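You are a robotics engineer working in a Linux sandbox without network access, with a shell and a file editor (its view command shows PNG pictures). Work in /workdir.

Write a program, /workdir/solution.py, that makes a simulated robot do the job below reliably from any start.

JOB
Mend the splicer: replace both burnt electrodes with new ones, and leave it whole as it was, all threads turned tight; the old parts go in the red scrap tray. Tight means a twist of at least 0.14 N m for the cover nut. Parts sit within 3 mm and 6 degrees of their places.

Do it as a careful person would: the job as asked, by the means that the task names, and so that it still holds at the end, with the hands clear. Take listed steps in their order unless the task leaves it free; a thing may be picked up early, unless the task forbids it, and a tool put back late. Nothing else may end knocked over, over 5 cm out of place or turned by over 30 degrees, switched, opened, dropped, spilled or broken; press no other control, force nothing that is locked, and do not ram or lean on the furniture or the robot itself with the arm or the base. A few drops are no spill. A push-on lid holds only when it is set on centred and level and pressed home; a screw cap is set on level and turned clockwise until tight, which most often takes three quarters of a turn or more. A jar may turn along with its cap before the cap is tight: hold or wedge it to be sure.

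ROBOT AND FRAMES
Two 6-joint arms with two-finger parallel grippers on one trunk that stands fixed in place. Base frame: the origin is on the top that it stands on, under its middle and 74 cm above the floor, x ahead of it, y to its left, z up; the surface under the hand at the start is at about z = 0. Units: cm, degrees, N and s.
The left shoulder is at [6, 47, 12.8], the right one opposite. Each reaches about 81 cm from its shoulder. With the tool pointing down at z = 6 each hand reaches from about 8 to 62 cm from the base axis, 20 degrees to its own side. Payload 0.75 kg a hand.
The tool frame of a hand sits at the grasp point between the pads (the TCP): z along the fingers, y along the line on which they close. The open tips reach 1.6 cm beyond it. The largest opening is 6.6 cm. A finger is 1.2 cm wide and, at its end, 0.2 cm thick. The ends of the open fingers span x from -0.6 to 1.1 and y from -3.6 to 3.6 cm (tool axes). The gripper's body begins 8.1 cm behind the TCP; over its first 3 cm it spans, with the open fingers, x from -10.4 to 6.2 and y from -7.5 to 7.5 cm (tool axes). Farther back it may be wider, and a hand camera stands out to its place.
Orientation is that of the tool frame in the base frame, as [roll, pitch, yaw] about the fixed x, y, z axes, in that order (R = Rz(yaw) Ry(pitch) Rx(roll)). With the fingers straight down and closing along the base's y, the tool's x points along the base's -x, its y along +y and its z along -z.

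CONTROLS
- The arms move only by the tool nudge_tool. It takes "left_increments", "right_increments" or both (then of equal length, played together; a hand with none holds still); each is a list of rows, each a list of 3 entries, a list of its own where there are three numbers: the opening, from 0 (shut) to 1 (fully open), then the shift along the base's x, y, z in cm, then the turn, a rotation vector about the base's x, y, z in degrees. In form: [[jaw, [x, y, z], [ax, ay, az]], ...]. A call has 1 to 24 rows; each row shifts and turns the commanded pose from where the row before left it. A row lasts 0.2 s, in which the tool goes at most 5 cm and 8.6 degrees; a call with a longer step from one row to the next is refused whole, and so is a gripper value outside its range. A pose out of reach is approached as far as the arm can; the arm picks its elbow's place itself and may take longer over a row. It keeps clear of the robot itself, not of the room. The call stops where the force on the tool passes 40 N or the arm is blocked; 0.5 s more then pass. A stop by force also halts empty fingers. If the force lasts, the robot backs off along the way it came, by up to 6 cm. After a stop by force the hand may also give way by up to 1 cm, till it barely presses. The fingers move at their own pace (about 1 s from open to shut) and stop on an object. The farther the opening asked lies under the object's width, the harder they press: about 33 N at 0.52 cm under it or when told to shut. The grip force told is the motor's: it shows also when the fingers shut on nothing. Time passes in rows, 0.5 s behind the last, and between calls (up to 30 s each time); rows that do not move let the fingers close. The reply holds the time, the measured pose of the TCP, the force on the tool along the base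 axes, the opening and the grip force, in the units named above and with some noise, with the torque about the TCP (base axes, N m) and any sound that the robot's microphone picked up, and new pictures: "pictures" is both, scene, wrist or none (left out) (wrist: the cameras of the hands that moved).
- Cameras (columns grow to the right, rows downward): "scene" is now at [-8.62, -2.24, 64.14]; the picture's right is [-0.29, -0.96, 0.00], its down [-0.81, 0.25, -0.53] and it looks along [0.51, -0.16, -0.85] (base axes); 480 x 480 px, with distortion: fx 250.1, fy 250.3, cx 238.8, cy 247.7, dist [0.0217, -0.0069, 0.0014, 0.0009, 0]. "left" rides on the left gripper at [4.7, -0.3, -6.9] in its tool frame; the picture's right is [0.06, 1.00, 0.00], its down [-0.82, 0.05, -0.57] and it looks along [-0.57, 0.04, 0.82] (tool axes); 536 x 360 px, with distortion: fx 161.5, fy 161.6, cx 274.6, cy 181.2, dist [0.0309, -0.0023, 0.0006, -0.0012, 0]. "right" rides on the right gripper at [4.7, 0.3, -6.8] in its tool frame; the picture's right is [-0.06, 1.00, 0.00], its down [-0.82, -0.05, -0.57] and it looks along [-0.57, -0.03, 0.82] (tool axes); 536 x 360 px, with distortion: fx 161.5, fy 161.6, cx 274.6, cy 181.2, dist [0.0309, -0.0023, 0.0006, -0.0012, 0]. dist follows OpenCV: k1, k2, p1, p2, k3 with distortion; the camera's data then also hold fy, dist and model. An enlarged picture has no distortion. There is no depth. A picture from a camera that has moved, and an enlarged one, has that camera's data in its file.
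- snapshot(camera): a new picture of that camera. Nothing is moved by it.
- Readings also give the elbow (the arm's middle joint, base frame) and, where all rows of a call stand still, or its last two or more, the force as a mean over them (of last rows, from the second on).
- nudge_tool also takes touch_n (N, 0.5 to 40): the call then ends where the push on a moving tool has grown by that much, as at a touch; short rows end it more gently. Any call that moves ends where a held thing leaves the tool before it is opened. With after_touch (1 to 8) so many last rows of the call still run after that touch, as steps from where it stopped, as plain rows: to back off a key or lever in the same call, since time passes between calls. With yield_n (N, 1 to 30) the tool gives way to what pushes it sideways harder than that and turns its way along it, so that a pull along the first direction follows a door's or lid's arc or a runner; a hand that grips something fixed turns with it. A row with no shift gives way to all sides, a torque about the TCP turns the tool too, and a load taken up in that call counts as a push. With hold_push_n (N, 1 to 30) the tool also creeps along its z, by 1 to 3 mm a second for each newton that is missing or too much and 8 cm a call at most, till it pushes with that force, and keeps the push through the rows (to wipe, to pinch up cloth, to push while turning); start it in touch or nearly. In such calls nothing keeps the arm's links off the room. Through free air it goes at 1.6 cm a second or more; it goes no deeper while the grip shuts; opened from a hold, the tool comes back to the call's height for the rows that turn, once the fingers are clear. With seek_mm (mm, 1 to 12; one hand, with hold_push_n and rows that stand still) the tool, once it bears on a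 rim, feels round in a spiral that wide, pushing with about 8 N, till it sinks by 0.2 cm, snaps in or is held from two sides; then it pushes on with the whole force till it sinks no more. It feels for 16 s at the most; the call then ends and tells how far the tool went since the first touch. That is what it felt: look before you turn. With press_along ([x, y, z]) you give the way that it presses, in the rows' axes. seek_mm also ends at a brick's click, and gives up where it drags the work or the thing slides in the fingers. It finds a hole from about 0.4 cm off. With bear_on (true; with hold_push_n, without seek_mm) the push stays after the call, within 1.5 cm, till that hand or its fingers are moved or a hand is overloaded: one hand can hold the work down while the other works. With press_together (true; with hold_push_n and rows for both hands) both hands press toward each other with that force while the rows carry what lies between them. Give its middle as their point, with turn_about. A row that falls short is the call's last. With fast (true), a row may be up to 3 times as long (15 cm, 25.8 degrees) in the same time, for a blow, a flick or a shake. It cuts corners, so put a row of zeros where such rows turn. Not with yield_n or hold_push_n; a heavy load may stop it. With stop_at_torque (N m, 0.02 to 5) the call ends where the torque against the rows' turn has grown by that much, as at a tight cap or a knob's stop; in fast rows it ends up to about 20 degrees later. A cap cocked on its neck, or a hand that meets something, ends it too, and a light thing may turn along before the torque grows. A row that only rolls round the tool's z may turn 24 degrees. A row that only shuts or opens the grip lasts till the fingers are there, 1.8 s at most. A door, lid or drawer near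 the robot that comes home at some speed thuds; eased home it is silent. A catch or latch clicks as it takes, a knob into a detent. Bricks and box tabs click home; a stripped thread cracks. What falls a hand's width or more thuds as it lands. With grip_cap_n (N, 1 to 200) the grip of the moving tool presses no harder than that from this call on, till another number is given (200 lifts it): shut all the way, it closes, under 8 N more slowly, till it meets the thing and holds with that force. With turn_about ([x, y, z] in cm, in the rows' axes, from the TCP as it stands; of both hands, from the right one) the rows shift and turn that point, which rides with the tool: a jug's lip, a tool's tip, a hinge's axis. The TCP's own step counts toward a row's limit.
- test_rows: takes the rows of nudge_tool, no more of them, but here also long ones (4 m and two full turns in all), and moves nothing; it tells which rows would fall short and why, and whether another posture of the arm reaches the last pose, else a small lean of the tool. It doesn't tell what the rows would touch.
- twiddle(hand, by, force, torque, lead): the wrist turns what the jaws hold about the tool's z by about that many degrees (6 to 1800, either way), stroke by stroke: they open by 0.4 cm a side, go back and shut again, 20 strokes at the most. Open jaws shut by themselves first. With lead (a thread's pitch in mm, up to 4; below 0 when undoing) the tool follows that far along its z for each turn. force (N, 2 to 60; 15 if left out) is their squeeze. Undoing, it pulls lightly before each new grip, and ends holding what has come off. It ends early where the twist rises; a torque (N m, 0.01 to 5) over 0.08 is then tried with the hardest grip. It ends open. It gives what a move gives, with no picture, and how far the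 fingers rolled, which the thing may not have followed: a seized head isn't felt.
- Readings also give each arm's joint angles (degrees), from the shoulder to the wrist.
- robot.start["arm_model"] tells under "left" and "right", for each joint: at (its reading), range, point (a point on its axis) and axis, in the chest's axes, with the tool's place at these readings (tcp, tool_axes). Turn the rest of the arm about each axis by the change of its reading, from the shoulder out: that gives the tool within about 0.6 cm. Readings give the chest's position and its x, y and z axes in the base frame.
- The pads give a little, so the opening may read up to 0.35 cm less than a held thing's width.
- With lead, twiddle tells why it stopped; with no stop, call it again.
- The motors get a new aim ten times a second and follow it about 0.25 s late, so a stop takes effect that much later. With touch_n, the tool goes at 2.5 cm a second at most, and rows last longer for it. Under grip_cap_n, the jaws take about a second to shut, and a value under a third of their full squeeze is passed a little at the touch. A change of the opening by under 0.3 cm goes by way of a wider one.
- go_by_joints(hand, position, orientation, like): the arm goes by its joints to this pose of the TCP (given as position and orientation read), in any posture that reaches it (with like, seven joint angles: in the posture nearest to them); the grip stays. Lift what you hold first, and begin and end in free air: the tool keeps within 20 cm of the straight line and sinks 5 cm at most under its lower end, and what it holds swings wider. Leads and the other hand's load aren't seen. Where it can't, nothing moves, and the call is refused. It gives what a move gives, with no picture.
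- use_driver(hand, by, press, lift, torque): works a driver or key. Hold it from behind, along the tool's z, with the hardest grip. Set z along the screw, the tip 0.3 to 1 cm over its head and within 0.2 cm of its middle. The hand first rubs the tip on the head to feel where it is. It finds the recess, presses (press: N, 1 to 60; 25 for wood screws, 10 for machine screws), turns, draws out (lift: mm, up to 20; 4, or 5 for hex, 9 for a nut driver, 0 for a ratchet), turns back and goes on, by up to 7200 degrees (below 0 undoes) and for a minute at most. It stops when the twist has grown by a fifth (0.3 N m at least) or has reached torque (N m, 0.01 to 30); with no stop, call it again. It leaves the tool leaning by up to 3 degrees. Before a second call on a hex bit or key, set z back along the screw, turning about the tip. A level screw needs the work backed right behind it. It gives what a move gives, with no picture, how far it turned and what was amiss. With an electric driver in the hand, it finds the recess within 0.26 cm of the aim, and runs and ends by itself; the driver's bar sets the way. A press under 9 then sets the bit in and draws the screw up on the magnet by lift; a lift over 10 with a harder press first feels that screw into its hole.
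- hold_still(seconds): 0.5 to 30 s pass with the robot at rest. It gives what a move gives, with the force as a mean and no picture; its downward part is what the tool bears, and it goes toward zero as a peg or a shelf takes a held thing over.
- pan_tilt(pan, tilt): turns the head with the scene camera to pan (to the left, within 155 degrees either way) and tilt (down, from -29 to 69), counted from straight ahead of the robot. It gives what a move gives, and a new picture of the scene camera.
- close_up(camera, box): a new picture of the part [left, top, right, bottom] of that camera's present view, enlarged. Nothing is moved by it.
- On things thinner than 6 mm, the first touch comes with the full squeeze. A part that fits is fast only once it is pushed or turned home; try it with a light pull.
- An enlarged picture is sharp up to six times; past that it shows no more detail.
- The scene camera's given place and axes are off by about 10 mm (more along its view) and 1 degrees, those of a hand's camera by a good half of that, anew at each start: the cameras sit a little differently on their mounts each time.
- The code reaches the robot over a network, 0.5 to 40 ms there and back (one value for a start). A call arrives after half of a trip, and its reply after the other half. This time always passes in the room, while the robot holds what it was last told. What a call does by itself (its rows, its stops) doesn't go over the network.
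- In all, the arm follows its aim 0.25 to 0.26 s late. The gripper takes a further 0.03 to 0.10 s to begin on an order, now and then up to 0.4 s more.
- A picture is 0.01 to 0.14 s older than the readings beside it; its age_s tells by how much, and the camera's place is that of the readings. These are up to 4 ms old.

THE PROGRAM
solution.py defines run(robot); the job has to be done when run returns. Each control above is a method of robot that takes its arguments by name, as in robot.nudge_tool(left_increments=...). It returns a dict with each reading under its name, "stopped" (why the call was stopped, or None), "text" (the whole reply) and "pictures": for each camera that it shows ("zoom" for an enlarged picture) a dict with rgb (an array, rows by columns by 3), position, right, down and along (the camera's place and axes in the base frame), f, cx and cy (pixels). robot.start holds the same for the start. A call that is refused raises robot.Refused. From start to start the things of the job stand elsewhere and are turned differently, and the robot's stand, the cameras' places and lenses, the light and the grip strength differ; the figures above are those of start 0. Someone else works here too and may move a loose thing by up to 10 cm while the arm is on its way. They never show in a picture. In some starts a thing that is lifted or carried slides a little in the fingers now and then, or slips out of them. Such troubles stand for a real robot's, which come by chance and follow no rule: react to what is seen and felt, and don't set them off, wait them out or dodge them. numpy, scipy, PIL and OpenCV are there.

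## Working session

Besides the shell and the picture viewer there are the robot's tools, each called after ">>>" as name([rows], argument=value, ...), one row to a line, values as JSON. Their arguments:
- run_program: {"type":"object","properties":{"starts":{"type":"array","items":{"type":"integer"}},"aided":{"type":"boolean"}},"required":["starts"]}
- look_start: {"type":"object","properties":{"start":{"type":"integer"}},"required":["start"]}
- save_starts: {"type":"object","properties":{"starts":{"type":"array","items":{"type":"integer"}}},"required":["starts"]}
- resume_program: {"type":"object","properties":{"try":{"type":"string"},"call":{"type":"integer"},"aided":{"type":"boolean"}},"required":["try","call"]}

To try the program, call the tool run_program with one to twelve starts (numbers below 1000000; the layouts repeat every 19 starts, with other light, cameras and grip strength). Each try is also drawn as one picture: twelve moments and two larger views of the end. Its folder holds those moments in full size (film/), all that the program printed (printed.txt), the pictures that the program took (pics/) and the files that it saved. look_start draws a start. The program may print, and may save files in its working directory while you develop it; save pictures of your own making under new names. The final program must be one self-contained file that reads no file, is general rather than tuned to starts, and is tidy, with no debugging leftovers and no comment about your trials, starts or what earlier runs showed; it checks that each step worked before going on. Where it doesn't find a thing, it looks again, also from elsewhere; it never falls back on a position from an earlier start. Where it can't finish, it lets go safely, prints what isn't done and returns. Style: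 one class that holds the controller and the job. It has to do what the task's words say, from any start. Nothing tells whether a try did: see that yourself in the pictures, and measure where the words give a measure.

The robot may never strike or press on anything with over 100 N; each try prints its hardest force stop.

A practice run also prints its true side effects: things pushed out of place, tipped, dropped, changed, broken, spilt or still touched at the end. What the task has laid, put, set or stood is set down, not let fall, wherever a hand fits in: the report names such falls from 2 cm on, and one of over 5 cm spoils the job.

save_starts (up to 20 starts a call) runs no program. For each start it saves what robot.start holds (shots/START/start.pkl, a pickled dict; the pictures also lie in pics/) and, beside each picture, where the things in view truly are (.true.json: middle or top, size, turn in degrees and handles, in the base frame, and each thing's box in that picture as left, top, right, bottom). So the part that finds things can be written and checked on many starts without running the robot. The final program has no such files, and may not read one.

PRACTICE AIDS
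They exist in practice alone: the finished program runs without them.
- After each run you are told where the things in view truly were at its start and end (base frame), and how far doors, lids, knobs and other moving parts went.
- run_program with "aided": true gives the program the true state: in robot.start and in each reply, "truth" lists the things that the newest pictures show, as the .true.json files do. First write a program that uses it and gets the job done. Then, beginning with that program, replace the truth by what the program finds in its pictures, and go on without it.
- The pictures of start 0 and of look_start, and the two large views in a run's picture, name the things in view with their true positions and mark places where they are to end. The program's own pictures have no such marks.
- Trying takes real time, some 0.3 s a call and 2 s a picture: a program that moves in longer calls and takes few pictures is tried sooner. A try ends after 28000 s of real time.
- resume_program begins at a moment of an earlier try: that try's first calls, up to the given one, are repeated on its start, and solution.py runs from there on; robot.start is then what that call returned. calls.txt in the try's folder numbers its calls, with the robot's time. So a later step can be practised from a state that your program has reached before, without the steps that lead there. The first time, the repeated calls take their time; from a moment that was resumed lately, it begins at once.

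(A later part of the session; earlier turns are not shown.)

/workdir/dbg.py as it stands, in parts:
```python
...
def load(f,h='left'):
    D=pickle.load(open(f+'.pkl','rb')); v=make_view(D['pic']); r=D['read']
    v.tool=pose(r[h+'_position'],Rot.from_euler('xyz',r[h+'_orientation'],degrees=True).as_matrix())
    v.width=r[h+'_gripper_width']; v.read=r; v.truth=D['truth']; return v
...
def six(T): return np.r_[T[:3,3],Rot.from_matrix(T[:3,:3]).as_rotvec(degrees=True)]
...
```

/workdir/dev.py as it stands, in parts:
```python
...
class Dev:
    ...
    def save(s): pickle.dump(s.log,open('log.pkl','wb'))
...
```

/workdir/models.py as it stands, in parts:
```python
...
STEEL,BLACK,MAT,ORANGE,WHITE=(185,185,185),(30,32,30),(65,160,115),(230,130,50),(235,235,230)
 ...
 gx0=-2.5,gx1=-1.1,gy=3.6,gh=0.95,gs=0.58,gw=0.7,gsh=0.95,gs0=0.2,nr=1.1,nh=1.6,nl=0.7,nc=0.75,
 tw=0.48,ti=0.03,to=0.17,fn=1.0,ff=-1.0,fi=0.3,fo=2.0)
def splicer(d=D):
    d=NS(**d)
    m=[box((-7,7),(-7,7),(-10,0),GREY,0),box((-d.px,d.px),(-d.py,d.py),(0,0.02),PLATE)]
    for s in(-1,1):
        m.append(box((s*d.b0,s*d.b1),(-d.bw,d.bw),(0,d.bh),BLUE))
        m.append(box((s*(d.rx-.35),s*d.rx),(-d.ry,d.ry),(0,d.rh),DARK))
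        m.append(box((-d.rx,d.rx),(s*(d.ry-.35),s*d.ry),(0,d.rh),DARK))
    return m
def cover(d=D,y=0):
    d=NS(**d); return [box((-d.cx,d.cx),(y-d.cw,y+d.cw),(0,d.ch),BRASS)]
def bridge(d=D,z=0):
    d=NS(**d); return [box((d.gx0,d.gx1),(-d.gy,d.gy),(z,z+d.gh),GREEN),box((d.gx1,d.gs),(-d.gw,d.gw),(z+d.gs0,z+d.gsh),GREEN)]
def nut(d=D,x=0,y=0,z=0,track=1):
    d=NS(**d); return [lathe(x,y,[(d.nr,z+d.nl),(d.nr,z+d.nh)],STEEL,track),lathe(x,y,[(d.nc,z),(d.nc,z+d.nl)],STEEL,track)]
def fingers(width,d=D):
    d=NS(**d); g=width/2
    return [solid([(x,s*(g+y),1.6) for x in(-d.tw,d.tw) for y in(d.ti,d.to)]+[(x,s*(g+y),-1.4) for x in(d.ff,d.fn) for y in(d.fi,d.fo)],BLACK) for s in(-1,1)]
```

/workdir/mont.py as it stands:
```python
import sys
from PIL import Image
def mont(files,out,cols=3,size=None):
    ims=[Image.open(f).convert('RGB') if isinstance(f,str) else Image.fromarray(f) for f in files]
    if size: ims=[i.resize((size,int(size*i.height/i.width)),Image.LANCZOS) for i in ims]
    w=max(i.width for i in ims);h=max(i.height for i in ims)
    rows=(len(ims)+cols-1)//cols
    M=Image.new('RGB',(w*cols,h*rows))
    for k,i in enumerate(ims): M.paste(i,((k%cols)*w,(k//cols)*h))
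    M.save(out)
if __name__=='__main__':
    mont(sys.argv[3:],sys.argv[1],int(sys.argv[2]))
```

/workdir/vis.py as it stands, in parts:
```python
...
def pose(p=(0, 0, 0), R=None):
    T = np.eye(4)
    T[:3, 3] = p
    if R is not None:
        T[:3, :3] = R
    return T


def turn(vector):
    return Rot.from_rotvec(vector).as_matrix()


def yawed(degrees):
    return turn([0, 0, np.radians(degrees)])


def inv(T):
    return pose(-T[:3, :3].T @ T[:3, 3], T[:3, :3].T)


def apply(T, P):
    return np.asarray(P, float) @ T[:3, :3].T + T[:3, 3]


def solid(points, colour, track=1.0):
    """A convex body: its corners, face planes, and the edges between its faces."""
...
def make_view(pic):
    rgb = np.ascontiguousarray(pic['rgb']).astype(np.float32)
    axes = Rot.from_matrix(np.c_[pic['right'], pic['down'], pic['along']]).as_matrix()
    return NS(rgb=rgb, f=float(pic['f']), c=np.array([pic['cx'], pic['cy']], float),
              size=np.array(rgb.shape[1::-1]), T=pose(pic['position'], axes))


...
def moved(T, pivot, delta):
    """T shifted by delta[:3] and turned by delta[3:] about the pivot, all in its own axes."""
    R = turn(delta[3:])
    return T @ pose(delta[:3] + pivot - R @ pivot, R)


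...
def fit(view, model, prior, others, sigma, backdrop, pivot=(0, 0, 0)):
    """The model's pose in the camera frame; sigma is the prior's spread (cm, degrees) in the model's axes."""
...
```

```bash
cd /workdir; python3 - <<'E'
s=open('models.py').read()
s=s.replace("tw=0.48,ti=0.03,to=0.17,fn=1.0,ff=-1.0,fi=0.3,fo=2.0","")
i=s.index("def fingers")
s=s[:i]+'''def fingers(width,track=1.0):
    g=width/2
    return [solid([(x*a,s*(g+y),z) for a in(-1,1) for x,y,z in((.5,0,1.6),(.5,.153,1.6),(2.38,.508,-3.4),(1.4,2.43,-3.4))],BLACK,track) for s in(-1,1)]
def nominal(h):
    sg=1 if h=='left' else -1
    return pose([4.7,-.3*sg,-6.8],Rot.from_matrix(np.array([[.06*sg,.998,0],[-.817,.049*sg,-.575],[-.574,.035*sg,.818]]).T).as_matrix())
'''
open('models.py','w').write(s)
E
cat > t5.py <<'E'
from dbg import *
from scipy.optimize import least_squares
S=pose([18.8,2.2,10],yawed(-89))
def full(d): return splicer(d)+cover(d,2.7)+cover(d,-2.7)+bridge(d,1.7)+nut(d,1.8,2.7,1.7)+nut(d,1.8,-2.7,1.7)
M=full(D)
V=[load('runs/007_start0/'+n) for n in('v0','v1','v2','v3','v4','v5')]
X0=moved(inv(nominal('left')),np.array([0,0,1.6]),np.r_[.47,-.32,.22,np.radians([.41,-.64,-.06])])
for v in V:
    v.r=fit(v,M,inv(v.T)@S,[(fingers(v.width),X0)],[.7,.7,.7,3,3,3],MAT,[0,0,3])
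    print(six(inv(v.tool)@v.T@inv(nominal('left'))))
def res(x):
    X=moved(X0,np.array([0,0,1.6]),np.r_[x[:2],0,x[2:4],0]);S2=moved(S,np.zeros(3),x[4:])
    return np.concatenate([six(inv(inv(v.r.T)@X)@inv(S2)@v.T@inv(nominal('left')))*[1,1,1,.2,.2,.2] for v in V])
s=least_squares(res,np.zeros(10));print(s.x[:2],np.degrees(s.x[2:4]),s.x[4:7],np.degrees(s.x[7:]));print(s.fun.reshape(-1,6))
E
python3 t5.py
```

```text
[-0.02  0.    0.    0.   -0.02  0.01]
[ 0.01  0.01  0.03 -0.05  0.01  0.06]
[0.01 0.01 0.01 0.02 0.05 0.07]
[-0.   -0.    0.01 -0.02  0.01  0.06]
[ 0.01  0.01 -0.01  0.03  0.01  0.07]
[-0.02  0.02  0.02 -0.06  0.02  0.07]
[-0.33  0.03] [-0.1   0.82] [-0.38  0.54  0.13] [1.15 1.22 0.32]
[[-0.02 -0.02 -0.01 -0.01  0.    0.01]
 [-0.01 -0.02  0.01 -0.   -0.02  0.01]
 [-0.02  0.   -0.01  0.02  0.01  0.01]
 [-0.   -0.04 -0.01 -0.01 -0.03  0.  ]
 [-0.   -0.   -0.02 -0.    0.01  0.  ]
 [ 0.05  0.08  0.04  0.    0.02 -0.03]]
```

```bash
cd /workdir; python3 - <<'E'
s=open('models.py').read()
s=s.replace("[solid([(x*a,s*(g+y),z)","[solid([(x*a+PAD_X,s*(g+y),z)").replace("def fingers","PAD_X=0.3\ndef fingers")
open('models.py','w').write(s)
E
cat > ctl.py <<'E'
from models import *
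JOINTS = [0, 1, 3, 4, 5, 6]
OPENING = 6.6


def chain_of(model, chest):
    axes = np.array(model['axis'])[JOINTS]
    return NS(at=np.radians(model['at'])[JOINTS], limits=np.radians(model['range'])[JOINTS],
              points=np.array(model['point'])[JOINTS] + chest, axes=axes / np.linalg.norm(axes, axis=1)[:, None],
              tool=pose(np.add(model['tcp'], chest), Rot.from_matrix(np.transpose(model['tool_axes'])).as_matrix()))


def forward(chain, q):
    """The tool's pose, its Jacobian and a point on each joint's axis."""
    T, points, axes = np.eye(4), [], []
    for point, axis, R in zip(chain.points, chain.axes, turn(chain.axes * (q - chain.at)[:, None])):
        points.append(apply(T, point))
        axes.append(T[:3, :3] @ axis)
        T = T @ pose(point - R @ point, R)
    T = T @ chain.tool
    return T, np.vstack([np.cross(axes, T[:3, 3] - points).T, np.transpose(axes)]), np.array(points)


def gap(A, B):
    """The shift and the turn that lead from pose A to pose B, along the base axes."""
    return np.r_[B[:3, 3] - A[:3, 3], Rot.from_matrix(B[:3, :3] @ A[:3, :3].T).as_rotvec()]


def inverse(chain, T, q):
    """The joint angles near q that give the pose T, or None."""
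    q = np.array(q, float)
    for _ in range(40):
        now, J, _ = forward(chain, q)
        step = np.linalg.solve(J.T @ J + 1e-4 * np.eye(6), J.T @ gap(now, T))
        if np.abs(step).max() < 1e-5:
            return q
        q += step * min(1, 0.4 / np.abs(step).max())
    return None


def blend(A, B, part):
    d = gap(A, B) * part
    return pose(A[:3, 3] + d[:3], turn(d[3:]) @ A[:3, :3])


def shifted(T, d):
    return pose(d) @ T


DOWN = np.diag([-1.0, 1.0, -1.0])


class Ctl:
    def __init__(self, robot):
        self.robot = robot
        start = robot.start
        self.arms = {}
        for name in ('left', 'right'):
            self.arms[name] = NS(name=name, chain=chain_of(start['arm_model'][name], start['chest position']),
                                 jaw=min(1.0, start[name + '_gripper_width'] / OPENING), slack=np.zeros(6),
                                 band=np.radians([0.12, 0.95, 0.35, 0.17, 0.2, 0.15]), eye=inv(nominal(name)))
        self.absorb(start)

    def absorb(self, reply):
        self.reply = reply
        for name, arm in self.arms.items():
            arm.T = pose(reply[name + '_position'],
                         Rot.from_euler('xyz', reply[name + '_orientation'], degrees=True).as_matrix())
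            rough = np.radians(reply[name + '_joint angles'])[JOINTS]
            fine = inverse(arm.chain, arm.T, rough)
            arm.q = rough if fine is None or np.abs(fine - rough).max() > 0.02 else fine
            arm.width = reply[name + '_gripper_width']
            arm.force = np.array(reply[name + '_ft_force'])
        return reply

    def play(self, arm, aims, free=True, **options):
        """Sends the arm through these aims (joint angles), and keeps track of each joint's lag."""
        aim, way = arm.q + arm.slack, np.zeros(6)
        for first in range(0, len(aims), 24):
            before, last, rows = arm.q, forward(arm.chain, aim)[0], []
            for aim in aims[first:first + 24]:
                T = forward(arm.chain, aim)[0]
                d = gap(last, T)
                rows.append([float(arm.jaw), d[:3].tolist(), np.degrees(d[3:]).tolist()])
                last = T
            reply = self.absorb(self.robot.nudge_tool(**{arm.name + '_increments': rows}, **options))
            if reply['stopped']:
                arm.slack = np.zeros(6)
                return False
        arm.slack = aim - arm.q
        return True

    def follow(self, arm, path, free=True, rest=0, **options):
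        """Moves through these joint angles, leading each joint by its dead band."""
        start, last, lead, aims = arm.q, arm.q, arm.slack.copy(), []
        travel = np.zeros(6)
        for q in path:
            step = q - last
            travel = np.where(step * travel >= 0, travel + step, step)
            lead = np.where(np.abs(travel) > np.radians(0.03), np.sign(travel) * arm.band, lead)
            aims.append(q + lead)
            last = q
        rows, last = [], arm.q + arm.slack
        for aim in aims:
            d = gap(forward(arm.chain, last)[0], forward(arm.chain, aim)[0])
            n = int(max(np.linalg.norm(d[:3]) / 4.6, np.degrees(np.linalg.norm(d[3:])) / 8.0)) + 1
            rows += [last + (aim - last) * (k + 1) / n for k in range(n)]
            last = aim
        done = self.play(arm, rows + rows[-1:] * rest, **options)
        if done and free:
            slid = (np.abs(travel) > np.radians(0.1)) & (np.abs(travel - path[-1] + arm.q) > np.radians(0.2)) & \
                   ((travel - path[-1] + arm.q) * travel > 0)
            trust = np.clip(np.abs(travel) / np.radians(4), 0.6, 1.0)
            arm.slack = np.where(slid, arm.slack + trust * (lead - arm.slack), arm.slack)
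            arm.slack = np.clip(arm.slack, -arm.band - 0.004, arm.band + 0.004)
        return done

    def line(self, arm, goal, step=2.0, **options):
        d = gap(arm.T, goal)
        n = int(max(np.linalg.norm(d[:3]) / step, np.degrees(np.linalg.norm(d[3:])) / 7.0)) + 1
        path, q = [], arm.q
        for k in range(n):
            q = inverse(arm.chain, blend(arm.T, goal, (k + 1) / n), q)
            path.append(q)
        return self.follow(arm, path, **options)

    def settle(self, arm, goal, point=(0, 0, 1.6), across=0.06, high=0.15, tries=10):
        """Brings a point that rides with the tool to where it lies when the tool is at the goal."""
        least = np.radians([0.05, 0.3, 0.3, 0.3, 0.3, 0.1])
        allowed = np.array([across, across, high, 0.014, 0.014, 0.01])
        for k in range(tries + 1):
            lever = arm.T[:3, :3] @ point
            error = np.r_[apply(goal, point) - apply(arm.T, point), gap(arm.T, goal)[3:]] / allowed
            print('   settle', k, error * allowed * [1, 1, 1, 57, 57, 57], np.degrees(arm.slack))
            if max(np.hypot(*error[:2]), np.abs(error[2:]).max()) < 1 or k == tries:
                return k < tries
            J = forward(arm.chain, arm.q)[1]
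            J = np.vstack([J[:3] + np.cross(J[3:].T, lever).T, J[3:]]) / allowed[:, None]
            noise = np.linalg.norm(J, axis=0) * np.radians([0.06, 0.12, 0.12, 0.1, 0.12, 0.1])
            best = None
            for code in range(1, 64):
                use = np.array([code >> j & 1 for j in range(6)], bool)
                step = np.zeros(6)
                step[use] = np.linalg.lstsq(J[:, use], error, rcond=None)[0]
                cost = ((J @ step - error) ** 2).sum() + (noise[use] ** 2 * np.where(np.abs(step) < least, 1.5, 1)[use]).sum()
                if best is None or cost < best[0]:
                    best = cost, step
            step = best[1]
            short = (step != 0) & (np.abs(step) < least)
            way = np.where(short & (np.abs(arm.slack) > 0), np.sign(step), 0)
            arm_slack = arm.slack
            q = arm.q.copy()
            back = q - way * np.radians([0.3, 0.5, 0.7, 0.7, 0.7, 0.5])
            path = [back, back] * int(short.any()) + [q + step / 2 + (back - q) / 2, q + step]
            self.follow(arm, path)
            print('       step', np.degrees(step), 'got', np.degrees(arm.q - q))

    def grip(self, arm, width, **options):
        arm.jaw = float(np.clip(width / OPENING, 0, 1))
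        return self.play(arm, [arm.q + arm.slack], **options)

    def look(self, arm, box=(140, 40, 408, 220)):
        reply = self.robot.close_up(camera=arm.name, box=list(box))
        view = make_view(reply['pictures']['zoom'])
        view.truth = reply.get('truth')
        view.T = view.T @ inv(nominal(arm.name)) @ inv(arm.eye)
        view.hand = (fingers(arm.width), arm.eye)
        return view
E
cat > ex.py <<'E'
from ctl import *
import pickle
from PIL import Image
np.set_printoptions(precision=2,suppress=True,linewidth=200)
def six(T): return np.r_[T[:3,3],Rot.from_matrix(T[:3,:3]).as_rotvec(degrees=True)]
class Ex(Ctl):
    def __init__(s,robot):
        super().__init__(robot)
        for h,dl in(('left',[.47,-.32,.22,.41,-.64,-.06]),('right',[.35,-.34,-.17,.48,-1.22,-.31])):
            s.arms[h].eye=moved(inv(nominal(h)),np.array([0,0,1.6]),np.r_[dl[:3],np.radians(dl[3:])])
            s.arms[h].eye=moved(s.arms[h].eye,np.array([0,0,1.6]),np.r_[-PAD_X,0,0,0,np.radians(.8),0])
    def shot(s,arm,name,box=(140,40,408,220)):
        v=s.look(arm,box); v.width=arm.width; v.tool=arm.T; pickle.dump(v,open(name+'.pkl','wb')); Image.fromarray(v.rgb.astype(np.uint8)).save(name+'.png'); return v
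    def anchor(s,arm,model,S,name,sig=.2):
        v=s.shot(arm,name)
        r=fit(v,model,inv(v.T)@S,[v.hand],[sig]*3+[sig*4]*3,MAT,[0,0,3]); S2=v.T@r.T
        print(name,'q %.2f'%r.quality,six(S2),'tool in S',six(inv(S2)@arm.T@pose([PAD_X,0,1.6],DOWN)))
        return S2
    def truth(s,*names):
        for t in s.robot.close_up(camera='scene',box=[0,0,480,480])['truth']:
            if any(n in t['name'] for n in names): print('   T',t['name'],t.get('centre'),t['yaw'],t.get('tilt'))
    def show(s,arm,tag=''):
        l=s.reply;h=arm.name
        print(tag,l['t'],l[h+'_position'],l[h+'_orientation'],'F',l[h+'_ft_force'],'T',l[h+'_torque'],'w',l[h+'_gripper_width'],l[h+'_gripper_force'],l['stopped'] or '')
def tips(x,y,z,yaw,padx=PAD_X):
    "tool pose with the middle of the finger tips there"
    return pose([x,y,z],yawed(yaw)@DOWN)@pose([-padx,0,-1.6])
E
cat > solution.py <<'E'
import sys; sys.path.insert(0,'/workdir')
from ex import *
def run(robot):
    c=Ex(robot);a=c.arms['left']
    S=pose([18.8,2.2,10],yawed(-89));d=D
    base=splicer()+cover(d,2.7)+cover(d,-2.7);nuts=nut(d,1.8,2.7,1.7)+nut(d,1.8,-2.7,1.7)
    c.line(a,S@tips(-.3,0,5.5,0))
    S=c.anchor(a,base+nuts+bridge(d,1.7),S,'a0',.7)
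    c.grip(a,2.6)
    c.line(a,S@tips(-.3,0,3.2,0));c.settle(a,S@tips(-.3,0,3.2,0))
    S=c.anchor(a,base+nuts+bridge(d,1.7),S,'a1')
    c.line(a,S@tips(-.3,0,1.85,0),step=.5);c.show(a)
    S=c.anchor(a,base+nuts+bridge(d,1.7),S,'a2')
    c.grip(a,0);c.show(a)
    S=c.anchor(a,base+nuts+bridge(d,1.7),S,'a3')
    c.line(a,shifted(a.T,S[:3,2]*1.6),step=.3);c.show(a)
    S=c.anchor(a,base+nuts,S,'a4')
    c.line(a,shifted(a.T,[0,0,5]))
    c.shot(a,'a5')
    G=pose([0,0,0],S[:3,:3]@yawed(89))
    c.line(a,pose([30,26,0])@G@tips(0,0,17,-90),step=4)
    c.line(a,pose([30,26,0])@G@tips(0,0,1.5,-90),step=3);c.show(a)
    c.line(a,shifted(a.T,[0,0,-2.5]),step=.25,touch_n=4);c.show(a)
    c.truth('bridge')
    c.grip(a,2.6);c.line(a,shifted(a.T,[0,0,2]));c.shot(a,'a6')
    c.line(a,shifted(a.T,[0,0,16]),step=4)
    c.line(a,S@tips(1.8,2.7,6.5,0,0),step=4)
    c.grip(a,3.4)
    S=c.anchor(a,base+nuts,S,'b0',.4)
    c.line(a,S@tips(1.8,2.7,4,0,0));c.settle(a,S@tips(1.8,2.7,4,0,0))
    S=c.anchor(a,base+nuts,S,'b1')
    c.line(a,S@tips(1.8,2.7,2.3,0,0),step=.5);c.show(a)
    S=c.anchor(a,base+nuts,S,'b2')
    r=c.absorb(robot.twiddle(hand='left',by=-360,lead=-1.0,force=30));print(r['text'])
    c.shot(a,'b3');c.truth('nut')
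E
```

```text
(no output)
```

>>> resume_program(try="005_start0", call=23, aided=true)

```text
start 0: the program ran to its end; ended at 139 s after 43 calls; force stops 0; side effects: none; picture: runs/009_start0/film.png
truly, at the start (base frame, cm): splicer body middle [18.7, 2.2, 6.3], turned -89.0 degrees; new electrode middle [11.6, -15.7, 0.6], turned -150.0 degrees; new electrode middle [24.8, -9.0, 0.6], turned -50.0 degrees; wind hood middle [18.8, 2.2, 12.9], turned -89.0 degrees; red scrap tray top [19.5, -27.0, 0.4], turned -90.0 degrees; leaflet middle [39.8, -12.6, 13.3], turned -91.0 degrees; red scrap tray middle [19.5, -27.0, 1.3], turned -90.0 degrees; electrode holder middle [6.0, -23.5, 0.5], turned -90.0 degrees
truly, at the end (base frame, cm): splicer body middle [18.7, 2.2, 6.3], turned -89.0 degrees; new electrode middle [11.6, -15.7, 0.6], turned -150.0 degrees; electrode cover middle [16.1, 2.2, 10.9], turned -89.0 degrees; new electrode middle [24.8, -9.0, 0.6], turned -50.0 degrees; electrode cover middle [21.5, 2.2, 10.9], turned -89.0 degrees; mirror bridge middle [29.4, 26.5, 0.5], turned -90.0 degrees; cover nut middle [16.1, 0.4, 12.6], turned -89.0 degrees; cover nut middle [21.5, 0.4, 12.7], turned -124.0 degrees; wind hood middle [18.4, 24.4, 2.9], turned -90.0 degrees; burnt electrode middle [16.9, 2.2, 10.6], turned -89.0 degrees; burnt electrode middle [20.7, 2.2, 10.6], turned 91.0 degrees; red scrap tray top [19.5, -27.0, 0.4], turned -90.0 degrees; leaflet middle [39.8, -12.6, 13.3], turned -91.0 degrees; red scrap tray middle [19.5, -27.0, 1.3], turned -90.0 degrees; electrode holder middle [6.0, -23.5, 0.5], turned -90.0 degrees
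, 0.19, 0.05] w 1.28 33.2 
a3 q 0.84 [ 19.26   2.43  10.17   1.2   -0.64 -88.85] tool in S [-0.22  0.01  1.76  0.22  0.26  0.24]
 55.7 [19.23, 2.29, 15.22] [178.6, -0.3, 91.4] F [0.8, -0.7, -5.6] T [-0.19, -0.07, 0.02] w 1.28 33.2 
a4 q 0.74 [ 19.32   2.47  10.14   1.9   -0.12 -88.76] tool in S [-0.2   0.02  3.48  0.1  -0.82  0.17]
 61.1 [29.56, 25.62, 2.57] [179.6, -1.2, 90.2] F [1.3, -1.1, 2.7] T [0.07, 0.15, 0.05] w 1.28 33.2 
 62.8 [29.57, 25.59, 1.68] [179.6, -1.1, 90.2] F [-2.4, 2.3, -0.7] T [-0.07, -0.29, -0.08] w 1.28 33.1 stopped in row 6 (left hand): the force on the tool changed by as much as was asked; the commanded pose now lies on the row's line, as far along as the tool got
   T mirror bridge [29.4, 26.5, 0.5] -90.0 1
b0 q 0.83 [ 19.3    2.5   10.12   1.85   0.19 -88.58] tool in S [ 1.45  2.69  5.55  0.33  1.01 -0.05]
   settle 0 [-0.11  0.11 -0.36  0.08  0.33 -0.07] [-0.14 -1.01  0.35  0.28 -0.2  -0.25]
       step [ 0.    0.    0.69  0.2  -0.33  0.  ] got [-0.08 -0.28  0.89  0.03 -0.72 -0.16]
   settle 1 [-0.14  0.01 -0.13  0.18  0.33  0.03] [-0.06 -0.74  0.27  0.24 -0.05 -0.09]
       step [0.   0.   0.17 0.35 0.   0.  ] got [ 0.04 -0.01  0.13  0.26  0.07  0.34]
   settle 2 [ 0.01 -0.02 -0.07  0.08  0.03 -0.27] [-0.09 -0.73  0.37  0.2  -0.12 -0.38]
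b1 q 0.82 [ 19.25   2.46  10.12   1.87   0.31 -88.73] tool in S [ 1.43  2.75  4.07  0.08 -0.17  0.43]
 75.3 [21.95, 0.75, 13.84] [179.1, -1.4, 91.7] F [-0.3, -1.2, 4.5] T [0.23, 0.01, 0.03] w 3.38 0.0 
b2 q 0.80 [ 19.22   2.41  10.15   1.91   0.33 -88.78] tool in S [ 1.33  2.75  2.08 -0.14 -0.02  0.48]
t: 138.5
left_position: [21.88, 0.76, 13.98]
left_orientation: [-179.6, 2.0, -99.9]
left_ft_force: [-3.2, 5.6, -2.1]
left_mean force: [-2.43, 6.21, -2.27]
left_torque: [-0.15, -0.17, 0.03]
left_gripper_width: 5.24
left_gripper_force: 0.1
left_joint angles: [71.6, 28.5, 0.0, 66.2, -1.3, 86.9, 151.7]
left_elbow: [12.2, 28.49, 36.31]
right_position: [27.21, -38.59, 32.94]
right_orientation: [179.9, -0.3, -179.8]
right_ft_force: [0.2, -0.4, -0.2]
right_mean force: [0.1, -0.06, -0.1]
right_torque: [0.02, 0.03, -0.04]
right_gripper_width: 6.6
right_gripper_force: 0.0
right_joint angles: [21.4, -21.4, 0.0, 91.9, 0.2, 109.8, 21.3]
right_elbow: [1.0, -48.99, 42.9]
chest position: [0.0, 0.01, 12.8]
chest axes: [[1.0, 0.0, 0.0], [0.0, 1.0, 0.0], [0.0, 0.0, 1.0]]
head pan, tilt: [-16.9, 57.8]
fingers rolled: -326.0
strokes: 6
   T cover nut [16.1, 0.4, 12.6] -89.0 0
   T cover nut [21.5, 0.4, 12.7] -124.0 0
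```

```bash
cd /workdir; ls; ls runs; head -22 runs/009_start0/printed.txt | cut -c1-200; cat runs/009_start0/calls.txt | tail -25; cd runs/009_start0; python3 ../../mont.py /tmp/a.png 3 a2.png a3.png a4.png a5.png a6.png b0.png b1.png b2.png b3.png
```

```text
__pycache__
ctl.py
dbg.py
dev.py
ex.py
kin.py
models.py
mont.py
pics
plot.py
runs
shots
solution.py
start0
t1.py
t2.py
t3.py
t4.py
t5.py
vis.py
001_start0
003_start0
004_start0
005_start0
006_start0
007_start0
008_start0
009_start0
a0 q 0.92 [ 19.36   2.55  10.1    2.02  -0.03 -88.68] tool in S [-0.15 -0.17  5.37 -1.52 -1.36 -0.01]
   settle 0 [-0.09 -0.13  0.52 -0.43 -0.13 -0.08] [ 0.18  0.84  0.18 -0.17 -0.07  0.18]
       step [ 0.   -0.62  0.    0.32 -0.25 -0.11] got [ 0.29 -0.7   0.01  0.45 -0.23 -0.15]
   settle 1 [ 0.27  0.06 -0.04  0.56 -0.31  0.32] [-0.11 -0.92  0.17  0.12 -0.21 -0.11]
       step [ 0.    0.    0.   -0.73  0.    0.4 ] got [-0.02 -0.14  0.12 -0.73  0.05  0.35]
   settle 2 [ 0.01 -0.09 -0.1   0.35  0.38  0.03] [-0.09 -0.78  0.06 -0.17 -0.26  0.17]
       step [ 0.    0.15  0.    0.   -0.21  0.  ] got [-0.06  0.79 -0.12 -0.08  0.03  0.05]
   settle 3 [-0.08 -0.07  0.48 -0.34  0.27 -0.07] [-0.03  0.7   0.17 -0.09 -0.29  0.12]
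       step [ 0.   -0.58  0.    0.25  0.   -0.1 ] got [-0.03 -0.84 -0.14  0.3  -0.18 -0.06]
   settle 4 [-0.03  0.08 -0.27  0.85  0.3  -0.07] [ 0.01 -0.84  0.31  0.15 -0.11 -0.19]
       step [0.   0.35 0.   0.   0.24 0.  ] got [ 0.04  0.66 -0.01  0.09  0.61  0.02]
   settle 5 [ 0.1  -0.12  0.26 -0.34 -0.13 -0.08] [-0.03  0.83  0.33  0.06  0.05 -0.21]
       step [ 0.   -0.3   0.   -0.16 -0.36  0.  ] got [-0.04 -0.14 -0.32 -0.27 -0.14 -0.32]
   settle 6 [-0.09  0.03 -0.02  0.15  0.28  0.23] [ 0.01 -1.11  0.58 -0.12 -0.42  0.11]
       step [0.   0.   0.   0.2  0.   0.21] got [-0.01 -0.16 -0.19  0.23 -0.09  0.27]
   settle 7 [-0.04  0.16 -0.25  0.65  0.19 -0.07] [ 0.02 -0.95  0.58  0.16 -0.33  0.12]
       step [0.   0.31 0.   0.   0.45 0.  ] got [ 0.01  0.58  0.11  0.16  0.7  -0.12]
   settle 8 [ 0.1  -0.12  0.27 -0.63 -0.34  0.02] [0.01 0.84 0.47 0.   0.1  0.24]
       step [ 0.   -0.33  0.   -0.17 -0.37  0.  ] got [ 0.02 -0.62 -0.01 -0.35 -0.79  0.37]
   settle 9 [-0.09  0.14 -0.24  0.65  0.39 -0.27] [-0.01 -0.83  0.48 -0.1  -0.03 -0.13]
       step [ 0.    0.    0.39  0.13  0.   -0.29] got [ 0.01 -0.03  0.12  0.19 -0.06 -0.51]
   settle 10 [-0.    0.13 -0.2   0.65  0.19  0.23] [-0.02 -0.8   0.58  0.15  0.02 -0.06]
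42 53.5 s close_up
43 55.7 s nudge_tool
44 55.8 s close_up
45 57.3 s nudge_tool
46 57.3 s close_up
47 59.4 s nudge_tool
48 61.1 s nudge_tool
49 62.8 s nudge_tool
50 62.8 s close_up
51 63.8 s nudge_tool
52 64.5 s nudge_tool
53 64.5 s close_up
54 66.2 s nudge_tool
55 68.1 s nudge_tool
56 69.7 s nudge_tool
57 69.7 s close_up
58 70.9 s nudge_tool
59 72.2 s nudge_tool
60 73.6 s nudge_tool
61 73.6 s close_up
62 75.3 s nudge_tool
63 75.3 s close_up
64 138.5 s twiddle
65 138.5 s close_up
66 138.7 s close_up
```

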